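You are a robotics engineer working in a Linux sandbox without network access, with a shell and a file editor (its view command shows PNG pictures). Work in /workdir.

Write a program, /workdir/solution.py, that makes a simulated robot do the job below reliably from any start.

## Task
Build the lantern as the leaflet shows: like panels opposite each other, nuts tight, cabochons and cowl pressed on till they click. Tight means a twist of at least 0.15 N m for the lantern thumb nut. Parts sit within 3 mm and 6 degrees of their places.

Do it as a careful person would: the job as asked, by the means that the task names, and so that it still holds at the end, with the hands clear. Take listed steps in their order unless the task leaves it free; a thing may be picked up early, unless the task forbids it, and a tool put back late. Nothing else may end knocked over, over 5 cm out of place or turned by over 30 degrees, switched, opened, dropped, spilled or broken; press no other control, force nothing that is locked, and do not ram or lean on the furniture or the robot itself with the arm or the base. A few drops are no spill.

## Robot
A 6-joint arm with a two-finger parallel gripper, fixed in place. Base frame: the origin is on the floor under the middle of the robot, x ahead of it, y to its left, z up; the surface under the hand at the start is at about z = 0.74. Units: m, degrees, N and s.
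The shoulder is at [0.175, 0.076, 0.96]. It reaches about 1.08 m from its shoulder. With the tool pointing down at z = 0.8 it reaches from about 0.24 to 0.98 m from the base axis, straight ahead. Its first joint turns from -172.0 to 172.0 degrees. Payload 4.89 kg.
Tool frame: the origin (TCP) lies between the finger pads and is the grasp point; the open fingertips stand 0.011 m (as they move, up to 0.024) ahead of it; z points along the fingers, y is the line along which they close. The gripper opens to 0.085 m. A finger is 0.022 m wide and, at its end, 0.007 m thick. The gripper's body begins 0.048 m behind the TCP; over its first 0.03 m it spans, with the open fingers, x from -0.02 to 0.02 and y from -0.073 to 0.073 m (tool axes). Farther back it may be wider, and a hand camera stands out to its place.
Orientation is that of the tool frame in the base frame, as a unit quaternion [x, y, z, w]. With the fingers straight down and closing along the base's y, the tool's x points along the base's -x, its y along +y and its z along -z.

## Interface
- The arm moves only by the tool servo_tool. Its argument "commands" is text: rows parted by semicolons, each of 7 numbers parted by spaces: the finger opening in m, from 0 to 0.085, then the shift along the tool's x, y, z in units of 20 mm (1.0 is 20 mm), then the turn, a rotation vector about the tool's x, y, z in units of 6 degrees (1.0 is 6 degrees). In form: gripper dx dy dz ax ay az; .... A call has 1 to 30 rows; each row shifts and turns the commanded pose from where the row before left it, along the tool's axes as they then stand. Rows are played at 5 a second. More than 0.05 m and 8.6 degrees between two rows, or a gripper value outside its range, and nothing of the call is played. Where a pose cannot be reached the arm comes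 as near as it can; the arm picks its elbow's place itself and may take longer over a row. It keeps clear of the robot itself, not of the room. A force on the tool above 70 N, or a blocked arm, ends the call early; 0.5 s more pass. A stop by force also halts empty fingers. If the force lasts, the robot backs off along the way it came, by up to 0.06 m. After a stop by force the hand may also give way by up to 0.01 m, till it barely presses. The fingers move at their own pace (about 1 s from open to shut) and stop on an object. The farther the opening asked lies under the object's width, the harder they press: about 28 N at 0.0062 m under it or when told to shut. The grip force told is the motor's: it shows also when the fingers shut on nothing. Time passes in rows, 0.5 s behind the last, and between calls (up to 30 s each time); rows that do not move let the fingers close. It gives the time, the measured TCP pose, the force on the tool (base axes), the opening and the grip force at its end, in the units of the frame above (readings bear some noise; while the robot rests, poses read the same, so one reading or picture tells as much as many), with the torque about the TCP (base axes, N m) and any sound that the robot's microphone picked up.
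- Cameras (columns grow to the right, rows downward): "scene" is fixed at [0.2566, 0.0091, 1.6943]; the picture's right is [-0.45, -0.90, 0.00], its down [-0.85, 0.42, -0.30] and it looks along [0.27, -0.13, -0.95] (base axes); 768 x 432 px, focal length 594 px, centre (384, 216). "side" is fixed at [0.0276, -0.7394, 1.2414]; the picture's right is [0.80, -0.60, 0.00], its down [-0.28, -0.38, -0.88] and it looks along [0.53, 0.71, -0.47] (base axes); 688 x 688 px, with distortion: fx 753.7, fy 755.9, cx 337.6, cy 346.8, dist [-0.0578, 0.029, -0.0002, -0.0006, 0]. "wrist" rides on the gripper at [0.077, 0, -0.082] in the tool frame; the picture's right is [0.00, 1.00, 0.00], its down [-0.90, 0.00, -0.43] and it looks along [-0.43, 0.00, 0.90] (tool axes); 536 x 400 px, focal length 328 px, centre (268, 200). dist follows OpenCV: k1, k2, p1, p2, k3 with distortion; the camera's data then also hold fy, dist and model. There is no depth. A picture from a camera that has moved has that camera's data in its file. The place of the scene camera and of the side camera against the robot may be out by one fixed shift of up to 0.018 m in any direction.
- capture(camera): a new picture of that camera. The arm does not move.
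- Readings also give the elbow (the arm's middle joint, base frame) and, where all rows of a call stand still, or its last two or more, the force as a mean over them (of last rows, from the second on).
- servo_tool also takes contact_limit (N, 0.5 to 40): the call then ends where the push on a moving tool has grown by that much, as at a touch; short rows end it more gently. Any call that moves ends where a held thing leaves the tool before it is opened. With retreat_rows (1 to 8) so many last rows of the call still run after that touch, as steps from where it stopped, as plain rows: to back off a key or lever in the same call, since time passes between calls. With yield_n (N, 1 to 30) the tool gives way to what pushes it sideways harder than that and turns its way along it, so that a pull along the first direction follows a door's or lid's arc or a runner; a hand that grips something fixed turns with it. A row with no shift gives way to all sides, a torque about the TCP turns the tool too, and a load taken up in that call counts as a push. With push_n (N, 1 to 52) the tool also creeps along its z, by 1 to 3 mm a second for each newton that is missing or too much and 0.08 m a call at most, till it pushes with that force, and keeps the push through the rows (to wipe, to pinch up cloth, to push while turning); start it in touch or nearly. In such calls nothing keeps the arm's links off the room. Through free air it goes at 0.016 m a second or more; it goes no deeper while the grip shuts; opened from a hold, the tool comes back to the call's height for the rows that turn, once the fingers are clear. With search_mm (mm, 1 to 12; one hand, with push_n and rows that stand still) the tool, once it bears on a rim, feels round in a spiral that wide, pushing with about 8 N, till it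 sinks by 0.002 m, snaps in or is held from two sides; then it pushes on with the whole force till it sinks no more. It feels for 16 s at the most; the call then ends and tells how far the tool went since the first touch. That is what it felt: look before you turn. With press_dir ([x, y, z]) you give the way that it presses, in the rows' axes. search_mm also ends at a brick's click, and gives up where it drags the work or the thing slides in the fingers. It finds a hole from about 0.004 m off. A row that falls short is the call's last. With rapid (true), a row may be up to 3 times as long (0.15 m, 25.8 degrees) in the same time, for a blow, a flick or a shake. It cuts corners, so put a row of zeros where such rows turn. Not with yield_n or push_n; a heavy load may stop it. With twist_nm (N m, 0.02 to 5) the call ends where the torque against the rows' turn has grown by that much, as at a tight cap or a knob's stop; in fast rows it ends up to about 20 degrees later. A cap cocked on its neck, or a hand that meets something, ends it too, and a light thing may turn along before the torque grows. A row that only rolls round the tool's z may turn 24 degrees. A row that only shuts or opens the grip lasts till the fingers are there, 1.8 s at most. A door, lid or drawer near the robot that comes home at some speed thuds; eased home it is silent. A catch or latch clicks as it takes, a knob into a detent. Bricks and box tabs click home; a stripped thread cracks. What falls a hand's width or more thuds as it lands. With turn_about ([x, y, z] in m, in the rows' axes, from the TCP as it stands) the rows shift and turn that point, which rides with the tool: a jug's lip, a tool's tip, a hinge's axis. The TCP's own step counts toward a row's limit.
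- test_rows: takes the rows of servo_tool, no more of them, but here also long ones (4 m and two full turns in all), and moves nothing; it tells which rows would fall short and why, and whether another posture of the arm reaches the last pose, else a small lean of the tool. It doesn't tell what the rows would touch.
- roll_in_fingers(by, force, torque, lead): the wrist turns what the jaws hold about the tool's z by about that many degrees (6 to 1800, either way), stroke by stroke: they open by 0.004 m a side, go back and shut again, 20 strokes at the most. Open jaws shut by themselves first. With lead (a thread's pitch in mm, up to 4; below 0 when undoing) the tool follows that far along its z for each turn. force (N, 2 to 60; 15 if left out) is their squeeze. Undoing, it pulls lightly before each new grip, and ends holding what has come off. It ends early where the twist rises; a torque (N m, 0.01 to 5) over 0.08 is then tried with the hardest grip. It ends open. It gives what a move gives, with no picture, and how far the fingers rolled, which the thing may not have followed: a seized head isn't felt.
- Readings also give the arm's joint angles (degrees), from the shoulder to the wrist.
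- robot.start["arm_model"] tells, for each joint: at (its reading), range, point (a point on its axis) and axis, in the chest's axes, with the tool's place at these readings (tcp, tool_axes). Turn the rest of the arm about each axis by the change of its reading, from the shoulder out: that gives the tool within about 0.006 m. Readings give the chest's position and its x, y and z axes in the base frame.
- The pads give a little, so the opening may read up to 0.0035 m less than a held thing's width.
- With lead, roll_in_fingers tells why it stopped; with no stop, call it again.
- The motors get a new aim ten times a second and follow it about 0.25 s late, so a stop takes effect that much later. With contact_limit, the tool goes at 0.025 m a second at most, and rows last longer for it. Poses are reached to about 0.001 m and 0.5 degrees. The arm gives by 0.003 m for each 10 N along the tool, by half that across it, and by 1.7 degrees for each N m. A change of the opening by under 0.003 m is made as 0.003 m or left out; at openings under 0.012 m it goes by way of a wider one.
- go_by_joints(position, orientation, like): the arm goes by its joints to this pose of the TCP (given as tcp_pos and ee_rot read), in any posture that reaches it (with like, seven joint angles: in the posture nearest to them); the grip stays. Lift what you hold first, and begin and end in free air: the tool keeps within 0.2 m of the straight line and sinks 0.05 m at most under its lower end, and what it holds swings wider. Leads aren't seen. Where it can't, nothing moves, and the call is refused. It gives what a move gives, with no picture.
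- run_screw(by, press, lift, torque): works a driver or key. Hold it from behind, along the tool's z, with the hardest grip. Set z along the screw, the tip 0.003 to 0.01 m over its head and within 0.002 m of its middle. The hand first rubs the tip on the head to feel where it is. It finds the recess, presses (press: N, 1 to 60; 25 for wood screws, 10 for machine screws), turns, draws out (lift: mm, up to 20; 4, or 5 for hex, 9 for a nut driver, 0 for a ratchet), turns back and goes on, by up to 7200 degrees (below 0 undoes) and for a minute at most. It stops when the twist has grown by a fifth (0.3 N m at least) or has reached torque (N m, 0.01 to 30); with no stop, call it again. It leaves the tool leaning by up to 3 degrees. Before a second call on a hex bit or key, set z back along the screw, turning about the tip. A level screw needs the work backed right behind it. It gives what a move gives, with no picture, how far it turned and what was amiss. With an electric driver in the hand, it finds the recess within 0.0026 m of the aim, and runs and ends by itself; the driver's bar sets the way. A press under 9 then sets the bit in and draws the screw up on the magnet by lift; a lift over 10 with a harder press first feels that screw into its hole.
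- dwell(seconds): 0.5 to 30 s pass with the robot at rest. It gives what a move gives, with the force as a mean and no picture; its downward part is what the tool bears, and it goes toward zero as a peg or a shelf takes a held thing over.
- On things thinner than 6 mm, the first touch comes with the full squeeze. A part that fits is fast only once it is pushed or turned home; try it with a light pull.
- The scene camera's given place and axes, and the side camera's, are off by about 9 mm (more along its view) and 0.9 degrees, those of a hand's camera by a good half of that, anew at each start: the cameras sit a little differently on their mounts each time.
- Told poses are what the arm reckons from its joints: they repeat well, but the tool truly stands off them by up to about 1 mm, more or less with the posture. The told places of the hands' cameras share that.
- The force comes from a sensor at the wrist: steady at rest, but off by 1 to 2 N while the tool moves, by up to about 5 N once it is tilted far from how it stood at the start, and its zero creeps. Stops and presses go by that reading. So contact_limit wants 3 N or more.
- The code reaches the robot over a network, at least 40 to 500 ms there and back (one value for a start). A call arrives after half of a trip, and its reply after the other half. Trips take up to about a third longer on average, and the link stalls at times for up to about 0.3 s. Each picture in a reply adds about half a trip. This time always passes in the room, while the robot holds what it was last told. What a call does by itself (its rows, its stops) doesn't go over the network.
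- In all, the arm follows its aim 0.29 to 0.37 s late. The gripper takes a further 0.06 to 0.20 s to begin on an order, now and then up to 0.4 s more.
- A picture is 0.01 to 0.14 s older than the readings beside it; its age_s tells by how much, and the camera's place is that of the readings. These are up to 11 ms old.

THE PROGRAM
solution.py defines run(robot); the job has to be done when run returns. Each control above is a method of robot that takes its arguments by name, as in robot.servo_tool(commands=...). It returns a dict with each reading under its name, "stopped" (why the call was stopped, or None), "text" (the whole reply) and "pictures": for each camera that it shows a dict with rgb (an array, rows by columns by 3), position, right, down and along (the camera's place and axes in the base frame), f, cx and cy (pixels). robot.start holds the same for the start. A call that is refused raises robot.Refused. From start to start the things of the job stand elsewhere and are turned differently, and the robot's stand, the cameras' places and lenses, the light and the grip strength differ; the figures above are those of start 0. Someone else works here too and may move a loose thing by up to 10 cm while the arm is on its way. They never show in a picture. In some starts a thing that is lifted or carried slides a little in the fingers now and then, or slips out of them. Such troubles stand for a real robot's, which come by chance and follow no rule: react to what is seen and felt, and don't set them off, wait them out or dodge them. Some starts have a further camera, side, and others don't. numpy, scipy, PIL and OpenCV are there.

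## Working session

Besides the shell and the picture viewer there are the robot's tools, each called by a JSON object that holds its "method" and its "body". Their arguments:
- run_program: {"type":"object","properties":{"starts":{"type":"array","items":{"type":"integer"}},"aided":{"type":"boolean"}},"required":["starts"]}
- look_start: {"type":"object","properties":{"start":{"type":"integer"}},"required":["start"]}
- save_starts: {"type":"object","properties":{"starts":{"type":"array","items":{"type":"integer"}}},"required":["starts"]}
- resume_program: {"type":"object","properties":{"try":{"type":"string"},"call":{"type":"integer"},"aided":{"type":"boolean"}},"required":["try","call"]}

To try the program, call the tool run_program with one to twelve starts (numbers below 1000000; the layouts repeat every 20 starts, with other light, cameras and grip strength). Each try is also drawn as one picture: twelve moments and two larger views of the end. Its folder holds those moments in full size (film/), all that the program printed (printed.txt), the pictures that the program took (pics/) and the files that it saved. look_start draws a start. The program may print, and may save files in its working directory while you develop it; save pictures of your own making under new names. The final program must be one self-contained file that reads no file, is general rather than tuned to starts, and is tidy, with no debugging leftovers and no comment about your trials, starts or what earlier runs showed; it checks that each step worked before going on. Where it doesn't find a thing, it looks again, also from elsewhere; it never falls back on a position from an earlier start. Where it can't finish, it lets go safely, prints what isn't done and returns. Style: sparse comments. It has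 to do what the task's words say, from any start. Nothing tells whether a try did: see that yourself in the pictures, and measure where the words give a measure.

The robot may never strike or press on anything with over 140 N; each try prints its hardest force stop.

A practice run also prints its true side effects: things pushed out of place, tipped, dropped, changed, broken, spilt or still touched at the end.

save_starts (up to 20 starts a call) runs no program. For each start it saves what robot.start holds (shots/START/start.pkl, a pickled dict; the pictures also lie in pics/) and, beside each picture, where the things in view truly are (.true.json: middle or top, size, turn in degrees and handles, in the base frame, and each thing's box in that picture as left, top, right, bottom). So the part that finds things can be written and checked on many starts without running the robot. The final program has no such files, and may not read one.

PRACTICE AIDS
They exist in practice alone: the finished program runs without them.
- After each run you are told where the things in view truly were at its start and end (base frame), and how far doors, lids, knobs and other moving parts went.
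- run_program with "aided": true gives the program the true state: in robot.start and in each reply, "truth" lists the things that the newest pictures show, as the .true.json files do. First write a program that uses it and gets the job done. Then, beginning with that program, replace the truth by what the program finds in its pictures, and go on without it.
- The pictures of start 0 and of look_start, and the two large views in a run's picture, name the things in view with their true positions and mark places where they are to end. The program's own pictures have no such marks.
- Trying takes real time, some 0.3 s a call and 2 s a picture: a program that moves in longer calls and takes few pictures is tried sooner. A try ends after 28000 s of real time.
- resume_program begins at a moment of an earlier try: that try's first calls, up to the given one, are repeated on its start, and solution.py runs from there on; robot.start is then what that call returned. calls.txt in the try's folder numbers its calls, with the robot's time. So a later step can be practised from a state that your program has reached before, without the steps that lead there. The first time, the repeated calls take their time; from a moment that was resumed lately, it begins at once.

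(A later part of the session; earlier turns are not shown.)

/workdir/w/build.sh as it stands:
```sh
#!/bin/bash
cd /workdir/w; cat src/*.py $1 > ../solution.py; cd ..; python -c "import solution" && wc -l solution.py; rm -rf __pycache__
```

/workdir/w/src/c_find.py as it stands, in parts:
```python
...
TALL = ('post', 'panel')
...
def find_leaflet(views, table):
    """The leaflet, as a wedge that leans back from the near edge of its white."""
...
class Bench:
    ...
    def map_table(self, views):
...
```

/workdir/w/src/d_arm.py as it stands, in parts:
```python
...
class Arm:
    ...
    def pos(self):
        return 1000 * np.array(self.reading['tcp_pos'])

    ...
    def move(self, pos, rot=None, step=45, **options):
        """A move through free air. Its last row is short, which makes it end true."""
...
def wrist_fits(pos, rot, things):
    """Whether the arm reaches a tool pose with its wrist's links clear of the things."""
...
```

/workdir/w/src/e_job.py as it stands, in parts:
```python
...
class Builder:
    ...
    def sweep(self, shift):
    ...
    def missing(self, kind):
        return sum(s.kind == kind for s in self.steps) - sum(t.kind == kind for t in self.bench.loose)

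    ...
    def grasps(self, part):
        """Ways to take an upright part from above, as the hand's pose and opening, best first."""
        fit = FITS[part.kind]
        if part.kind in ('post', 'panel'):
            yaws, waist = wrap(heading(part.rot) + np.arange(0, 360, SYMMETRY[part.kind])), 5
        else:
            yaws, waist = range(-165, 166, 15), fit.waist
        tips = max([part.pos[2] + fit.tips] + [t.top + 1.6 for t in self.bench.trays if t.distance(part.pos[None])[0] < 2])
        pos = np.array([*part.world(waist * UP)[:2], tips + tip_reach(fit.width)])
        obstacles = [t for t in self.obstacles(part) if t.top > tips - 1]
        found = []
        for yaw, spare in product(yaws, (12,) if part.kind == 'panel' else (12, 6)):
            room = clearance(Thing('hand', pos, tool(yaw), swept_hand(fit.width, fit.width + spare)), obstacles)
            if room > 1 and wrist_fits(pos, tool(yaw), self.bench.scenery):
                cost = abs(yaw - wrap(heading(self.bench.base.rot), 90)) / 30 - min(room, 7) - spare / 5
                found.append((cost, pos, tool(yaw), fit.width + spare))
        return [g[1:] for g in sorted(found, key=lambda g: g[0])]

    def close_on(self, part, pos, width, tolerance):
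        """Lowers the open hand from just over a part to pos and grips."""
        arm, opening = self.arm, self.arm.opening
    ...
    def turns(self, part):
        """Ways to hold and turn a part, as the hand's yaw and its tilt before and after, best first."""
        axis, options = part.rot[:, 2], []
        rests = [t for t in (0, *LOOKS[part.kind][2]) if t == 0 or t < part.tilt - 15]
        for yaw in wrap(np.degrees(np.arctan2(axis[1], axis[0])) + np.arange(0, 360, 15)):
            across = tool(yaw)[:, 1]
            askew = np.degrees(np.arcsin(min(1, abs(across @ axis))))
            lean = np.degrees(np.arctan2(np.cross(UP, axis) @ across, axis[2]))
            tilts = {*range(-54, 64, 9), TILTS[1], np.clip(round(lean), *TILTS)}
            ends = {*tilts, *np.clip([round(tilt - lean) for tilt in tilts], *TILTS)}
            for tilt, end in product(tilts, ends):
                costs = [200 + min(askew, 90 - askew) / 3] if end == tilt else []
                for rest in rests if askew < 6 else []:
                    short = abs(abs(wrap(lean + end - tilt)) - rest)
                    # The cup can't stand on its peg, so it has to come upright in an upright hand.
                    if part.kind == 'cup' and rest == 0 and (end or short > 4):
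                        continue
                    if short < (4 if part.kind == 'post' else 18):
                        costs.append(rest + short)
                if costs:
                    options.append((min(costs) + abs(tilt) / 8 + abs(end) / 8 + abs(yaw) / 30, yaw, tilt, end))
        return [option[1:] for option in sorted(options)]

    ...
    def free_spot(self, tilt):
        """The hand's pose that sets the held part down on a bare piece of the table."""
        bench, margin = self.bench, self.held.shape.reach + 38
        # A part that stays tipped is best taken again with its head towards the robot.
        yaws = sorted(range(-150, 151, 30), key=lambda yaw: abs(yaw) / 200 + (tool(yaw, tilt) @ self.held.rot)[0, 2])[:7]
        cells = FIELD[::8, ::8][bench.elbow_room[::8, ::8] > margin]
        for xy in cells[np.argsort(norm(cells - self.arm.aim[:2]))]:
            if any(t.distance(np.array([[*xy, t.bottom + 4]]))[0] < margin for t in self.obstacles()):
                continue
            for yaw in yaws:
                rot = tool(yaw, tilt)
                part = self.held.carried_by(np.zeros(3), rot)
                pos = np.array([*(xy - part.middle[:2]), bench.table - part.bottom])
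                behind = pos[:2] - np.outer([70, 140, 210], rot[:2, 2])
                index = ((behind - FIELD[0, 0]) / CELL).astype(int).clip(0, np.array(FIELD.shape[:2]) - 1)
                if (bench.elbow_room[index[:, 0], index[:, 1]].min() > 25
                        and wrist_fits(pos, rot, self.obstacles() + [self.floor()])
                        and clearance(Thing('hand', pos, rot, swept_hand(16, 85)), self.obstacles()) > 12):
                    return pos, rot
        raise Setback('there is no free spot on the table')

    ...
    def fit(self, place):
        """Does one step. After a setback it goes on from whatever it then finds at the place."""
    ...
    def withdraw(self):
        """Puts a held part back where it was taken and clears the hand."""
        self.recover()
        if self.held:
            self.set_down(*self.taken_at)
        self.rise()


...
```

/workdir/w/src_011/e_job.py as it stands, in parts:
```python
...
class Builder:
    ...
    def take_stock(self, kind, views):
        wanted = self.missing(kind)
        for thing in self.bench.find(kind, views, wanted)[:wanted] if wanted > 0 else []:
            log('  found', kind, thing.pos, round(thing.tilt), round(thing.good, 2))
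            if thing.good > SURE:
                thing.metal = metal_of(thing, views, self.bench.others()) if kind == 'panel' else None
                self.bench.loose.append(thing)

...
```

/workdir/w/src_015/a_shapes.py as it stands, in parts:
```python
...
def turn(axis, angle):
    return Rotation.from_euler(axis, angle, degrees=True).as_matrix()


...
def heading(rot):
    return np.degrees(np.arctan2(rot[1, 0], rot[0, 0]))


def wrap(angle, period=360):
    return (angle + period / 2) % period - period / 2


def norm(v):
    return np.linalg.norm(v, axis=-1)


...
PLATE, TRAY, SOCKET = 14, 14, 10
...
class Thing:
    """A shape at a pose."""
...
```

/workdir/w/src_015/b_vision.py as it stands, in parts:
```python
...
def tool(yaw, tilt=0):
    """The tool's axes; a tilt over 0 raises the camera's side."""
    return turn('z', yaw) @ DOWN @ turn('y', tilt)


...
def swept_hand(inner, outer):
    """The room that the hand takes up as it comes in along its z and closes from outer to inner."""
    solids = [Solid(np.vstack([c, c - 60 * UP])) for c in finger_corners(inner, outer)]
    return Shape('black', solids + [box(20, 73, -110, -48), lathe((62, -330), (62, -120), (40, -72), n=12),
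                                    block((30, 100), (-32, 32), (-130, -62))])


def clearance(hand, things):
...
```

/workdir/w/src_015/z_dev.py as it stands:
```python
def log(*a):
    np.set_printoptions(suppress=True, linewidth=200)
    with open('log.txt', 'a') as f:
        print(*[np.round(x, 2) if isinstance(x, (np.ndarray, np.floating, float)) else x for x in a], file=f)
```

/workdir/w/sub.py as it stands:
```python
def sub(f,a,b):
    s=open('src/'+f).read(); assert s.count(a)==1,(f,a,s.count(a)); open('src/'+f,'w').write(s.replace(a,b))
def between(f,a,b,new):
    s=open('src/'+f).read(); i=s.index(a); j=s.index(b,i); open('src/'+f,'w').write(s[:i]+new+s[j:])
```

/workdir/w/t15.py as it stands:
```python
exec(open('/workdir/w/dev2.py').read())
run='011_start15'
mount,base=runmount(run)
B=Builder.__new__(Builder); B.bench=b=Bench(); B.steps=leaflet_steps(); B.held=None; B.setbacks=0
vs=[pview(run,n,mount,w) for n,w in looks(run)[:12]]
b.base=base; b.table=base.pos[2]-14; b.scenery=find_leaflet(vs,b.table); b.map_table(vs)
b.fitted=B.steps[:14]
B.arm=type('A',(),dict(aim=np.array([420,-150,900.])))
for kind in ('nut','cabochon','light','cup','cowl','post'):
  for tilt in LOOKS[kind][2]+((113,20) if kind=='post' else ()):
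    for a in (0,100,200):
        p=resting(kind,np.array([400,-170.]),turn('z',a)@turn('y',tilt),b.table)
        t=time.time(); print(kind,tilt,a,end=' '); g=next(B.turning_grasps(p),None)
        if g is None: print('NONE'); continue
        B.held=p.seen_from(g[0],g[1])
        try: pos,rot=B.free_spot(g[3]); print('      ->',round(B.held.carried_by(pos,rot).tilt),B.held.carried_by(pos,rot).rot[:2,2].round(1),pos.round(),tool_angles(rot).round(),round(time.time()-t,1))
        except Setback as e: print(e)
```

```bash
cd /workdir/w; export OMP_NUM_THREADS=1 OPENBLAS_NUM_THREADS=1
python - <<'E'
from sub import *
sub('e_job.py',"""        # A part that stays tipped is best taken again with its head towards the robot.
        yaws = sorted(range(-150, 151, 30), key=lambda yaw: abs(yaw) / 200 + (tool(yaw, tilt) @ self.held.rot)[0, 2])[:7]
""","""        # A part that stays tipped is best taken again when it lies crosswise.
        yaws = sorted(range(-120, 121, 30), key=lambda yaw: abs(yaw) / 200 + abs(tool(yaw, tilt) @ self.held.rot)[0, 2])
""")
sub('e_job.py',"""        for yaw in wrap(np.degrees(np.arctan2(axis[1], axis[0])) + np.arange(0, 360, 15)):
""","""        first, step = (heading(part.rot), 90) if part.kind in TALL else (np.degrees(np.arctan2(axis[1], axis[0])), 15)
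        for yaw in wrap(first + np.arange(0, 360, step)):
""")
sub('e_job.py',"if askew < 6 else","if askew < 7 else")
sub('e_job.py',"""        if part.kind in ('post', 'panel'):
            yaws, waist""","""        if part.kind in TALL:
            yaws, waist""")
between('e_job.py',"        for yaw, spare in product(yaws","        return [g[1:]","""        for yaw, spare in product(yaws, (12,) if part.kind == 'panel' else (12, 6)):
            rot = tool(yaw)
            lean = abs(part.rot[:, 2] @ rot) * (part.top - part.pos[2])
            opening = round(fit.width + spare + 2 * lean[1])
            room = clearance(Thing('hand', pos, rot, swept_hand(fit.width, opening)), obstacles)
            if room > 1 and wrist_fits(pos, rot, self.bench.scenery):
                cost = abs(yaw - wrap(heading(self.bench.base.rot), 90)) / 30 - min(room, 7) - spare / 5 + lean[0]
                found.append((cost, pos, rot, opening))
""")
E
sed -i "s/resting(kind,np.array(\[400,-170.\]),turn('z',a)@turn('y',tilt)/resting(kind,np.array([400,-170.]),turn('z',a+90)@turn('x',tilt)/" t15.py
cat > mkres.py <<'E'
# mkres.py RUN NFIT NSTEPS [code]: dev harness that goes on from step NFIT
import sys,re
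run,nfit,n=sys.argv[1],int(sys.argv[2]),int(sys.argv[3]); code=sys.argv[4] if len(sys.argv)>4 else 'pass'
l=[l for l in open(f'/workdir/runs/{run}/log.txt') if l.startswith('mount')][0]
v=[float(x) for x in re.findall(r'-?\d+\.?\d*',l)]
open('x_res.py','w').write(f'''

def run(robot):
    B = Builder(robot); arm = B.arm; b = B.bench
    arm.mount[:] = {v[:6]}
    b.base = Thing('base', {v[6:9]}, turn('z', {v[9]})); b.table = b.base.pos[2] - PLATE
    b.fitted, B.steps = B.steps[:{nfit}], B.steps[{nfit}:]
    arm.move([*arm.aim[:2], 960])
    views = B.sweep(0)
    b.scenery = find_leaflet(views, b.table)
    views += B.sweep(1)
    b.map_table(views)
    for kind in ('roof', 'post', 'panel', 'cowl', 'cup', 'light', 'nut', 'cabochon'):
        b.take_stock(kind, views, B.missing(kind))
    {code}
    try:
        for _ in range({n}):
            log('==', B.steps[0].kind, arm.reading['t'])
            B.fit(B.steps[0]); b.fitted.append(B.steps.pop(0))
    except Setback as s:
        print('Stopped', s); B.withdraw()
''')
E
python t15.py | paste - - | tail -9; python mkres.py 015_start36 4 2 "B.last_seen = np.array([628,41,760.])"; ./build.sh x_res.py
```

```text
post 90 0   turning 90 0.0 0 0 [0. 0. 5.] 16	      -> 90 [ 0. -1.] [ 416. -210.  768.] [-90.   0.] 0.1
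post 90 100   turning 90 -80.0 -45 45 [-6.5  0.   2. ] 16	      -> 0 [-0. -0.] [ 406. -206.  818.] [-120.   45.] 0.0
post 90 200   turning 90 20.0 0 0 [0. 0. 5.] 16	      -> 90 [ 0. -1.] [ 416. -210.  768.] [90.  0.] 0.0
post 113 0   turning 113 0.0 0 0 [ 0.  0. 10.] 16	      -> 113 [ 0.  -0.9] [ 416. -208.  771.] [-90.   0.] 0.1
post 113 100   turning 113 100.0 63 -50 [ 0.  0. 10.] 16	      -> 0 [-0.  0.] [ 410. -198.  816.] [ 60. -50.] 0.0
post 113 200   turning 113 20.0 36 59 [6.5 0.  5. ] 16	      -> 90 [0.5 0.9] [ 420. -180.  764.] [-120.   59.] 0.0
post 20 0   turning 20 0.0 0 -20 [ 0.  0. 10.] 16	      -> 0 [ 0. -0.] [ 411. -188.  820.] [ -0. -20.] 0.0
post 20 100   turning 20 -80.0 -20 0 [ 0.  0. 10.] 16	      -> 0 [-0. -0.] [ 416. -188.  821.] [-0.  0.] 0.0
post 20 200   turning 20 20.0 -20 0 [ 0.  0. 10.] 16	      -> 0 [-0. -0.] [ 416. -188.  821.] [-0.  0.] 0.0
1526 solution.py
```

{"method": "resume_program", "body": {"try": "015_start36", "call": 131}}

```text
start 36: the program ran to its end; ended at 589 s after 120 calls; force stops 0; side effects: none; picture: runs/017_start36/film.png
truly, at the start (base frame, m): lantern base middle [0.641, -0.207, 0.796], turned 66.0 degrees; grooved post middle [0.627, 0.095, 0.788], turned -90.0 degrees; grooved post middle [0.628, 0.041, 0.788], turned -90.0 degrees; grooved post middle [0.628, -0.013, 0.788], turned -90.0 degrees; grooved post middle [0.629, -0.067, 0.788], turned -90.0 degrees; brass lantern panel middle [0.478, 0.07, 0.785], turned -90.0 degrees; brass lantern panel middle [0.549, -0.044, 0.785], turned -90.0 degrees; copper lantern panel middle [0.479, -0.044, 0.785], turned -90.0 degrees; copper lantern panel middle [0.548, 0.07, 0.785], turned -90.0 degrees; candle cup middle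 [0.591, -0.54, 0.754], turned -91.0 degrees; tea light middle [0.669, -0.541, 0.762], turned -91.0 degrees; lantern roof middle [0.638, -0.415, 0.765], turned -91.0 degrees; lantern thumb nut middle [0.529, -0.366, 0.761], turned -91.0 degrees; resin cabochon middle [0.462, -0.416, 0.762], turned -91.0 degrees; lantern thumb nut middle [0.528, -0.42, 0.761], turned -91.0 degrees; resin cabochon middle [0.462, -0.463, 0.762], turned -91.0 degrees
truly, at the end (base frame, m): lantern base middle [0.641, -0.207, 0.796], turned 66.0 degrees; grooved post middle [0.664, -0.267, 0.794], turned -114.0 degrees; grooved post middle [0.701, -0.184, 0.794], turned 156.0 degrees; grooved post middle [0.582, -0.229, 0.794], turned -115.0 degrees; grooved post middle [0.619, -0.147, 0.794], turned -114.0 degrees; brass lantern panel middle [0.478, 0.07, 0.785], turned -90.0 degrees; brass lantern panel middle [0.549, -0.044, 0.785], turned -90.0 degrees; copper lantern panel middle [0.479, -0.044, 0.785], turned -90.0 degrees; copper lantern panel middle [0.548, 0.07, 0.785], turned -90.0 degrees; candle cup middle [0.642, -0.207, 0.776], turned -99.0 degrees; tea light middle [0.642, -0.207, 0.786], turned -85.0 degrees; lantern roof middle [0.638, -0.415, 0.765], turned -91.0 degrees; lantern thumb nut middle [0.529, -0.366, 0.761], turned -91.0 degrees; resin cabochon middle [0.462, -0.416, 0.762], turned -91.0 degrees; lantern thumb nut middle [0.528, -0.42, 0.761], turned -91.0 degrees; resin cabochon middle [0.462, -0.463, 0.762], turned -91.0 degrees
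```

```bash
cd /workdir/w; grep -v "^look" ../runs/017_start36/log.txt | awk '/== post/,0' | cut -c1-150
```

```text
== post 322.4
  confirm post [627.49  95.29 743.33] [ 0.16 -0.09 -0.05] 0.0 -0.5 0.66
  confirm post [627.82  95.15 743.16] [ 0.33 -0.15 -0.16] 0.0 0.1 0.66
  at grasp [-0.12  0.15 -0.11] [ 0.23 -0.  ] 28
  held [-0.12  0.   80.44] 16.0 22.8
  hold 0.62 0.5 0.62
  lantern [ 641.65 -206.52  753.69] 65.63 [0.17 0.08] 0.01 0.74
  over [ -0.47   0.23 109.77] [-24.37   0.  ]
  lowered -0.5 [ 0.27 -0.48] [-1.6  0.4  3.3] 
  lantern [ 641.77 -206.54  753.69] 65.71 [ 0.12 -0.02] 0.08 0.76
  in place 0.5 0.53 0.53
== post 390.8
  close look [710.23  39.05 745.87] 67.41 0.6
  turning 113 -1.92 0 0 [ 0.  0. 10.] 17
  at grasp [-0.04  0.37 -0.35] [-1.83  0.11] 25
  set down [768.67 156.4  779.36] [-90.   0.] [ 0.57 -0.25 -1.5 ] 16.0
  found post [770.14  75.76 745.93] 89 0.66 310
  close look [770.15 163.55 747.83] 89.53 0.65
  turning 90 89.58 -27 63 [-6.5  0.   5. ] 16
  at grasp [-0.14 -0.51 -0.44] [ 89.61 -26.97] 24
  set down [847.59 130.42 739.54] [90. 63.] [-0.24 -1.6  -0.12] 16.0
  found post [847.98 130.75 739.46] 0 0.76 360
  confirm post [848.02 131.03 739.33] [ 0.04  0.28 -0.13] 0.0 0.1 0.69
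  confirm post [848.14 130.68 739.27] [ 0.12 -0.35 -0.06] 0.0 -0.2 0.69
  at grasp [ 0.26 -0.38  0.38] [-0.11  0.  ] 28
  held [ 0.26  0.   80.93] 16.0 22.4
  hold 0.52 0.0 0.52
  lantern [ 641.88 -206.64  753.69] 65.71 [ 0.11 -0.1 ] -0.0 0.74
  over [ -0.04   0.14 108.88] [-24.29   0.  ]
  lowered -0.5 [ 0.38 -0.63] [-2.   0.6  4.4] 
  lantern [ 641.72 -206.75  753.69] 65.57 [-0.16 -0.11] -0.14 0.78
  in place -0.5 0.56 0.56
```

View /workdir/runs/017_start36/film.png

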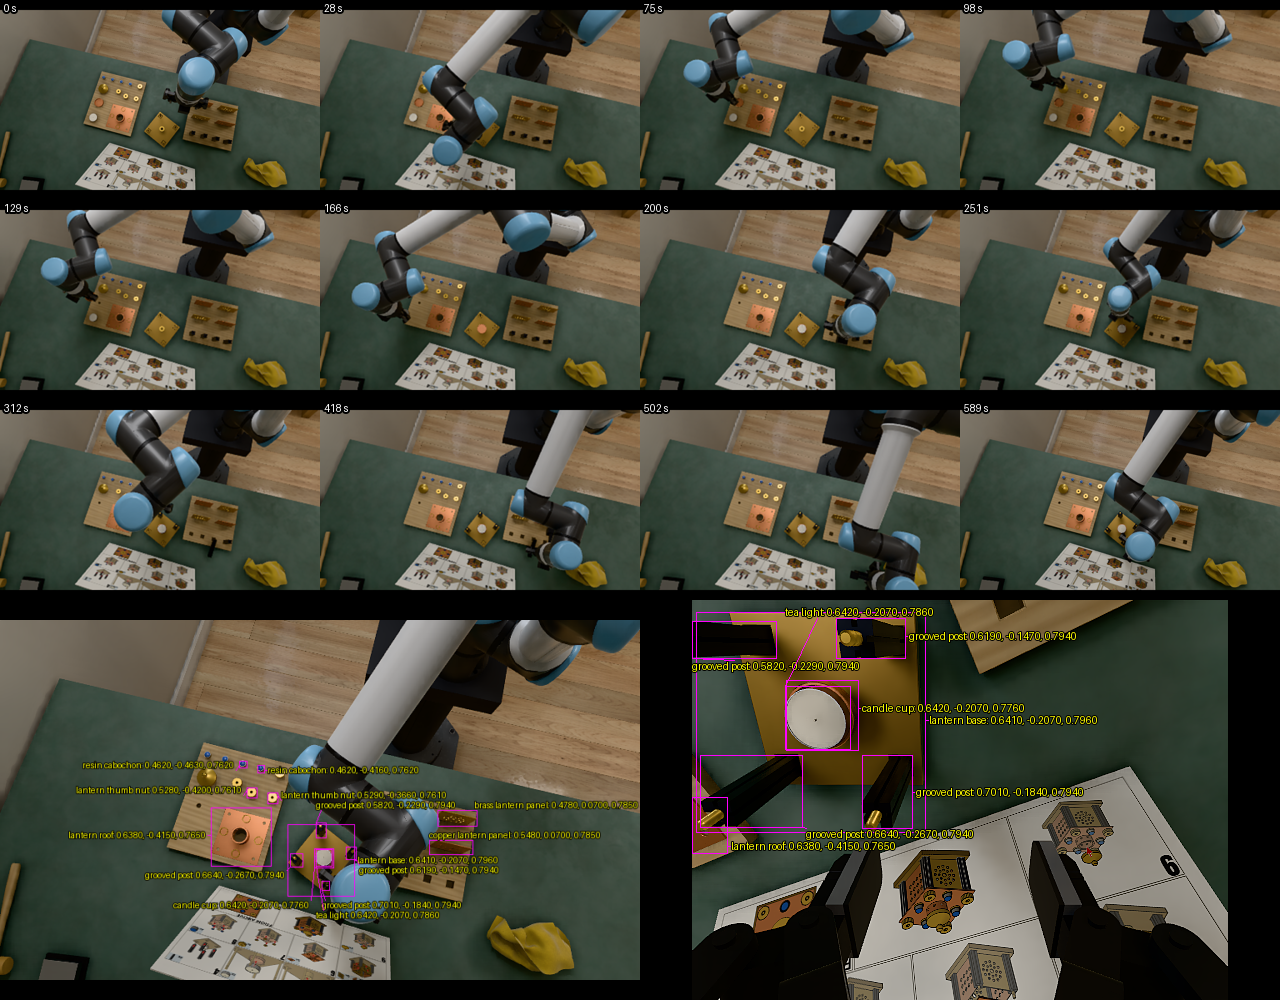

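```bash
cd /workdir/w; python - <<'E'
from sub import *
sub('e_job.py',"cells[np.argsort(norm(cells - self.arm.aim[:2]))]","cells[np.argsort(norm(cells - self.arm.aim[:2]) + abs(norm(cells) - 520))]")
E
./build.sh
```

```text
1505 solution.py
```

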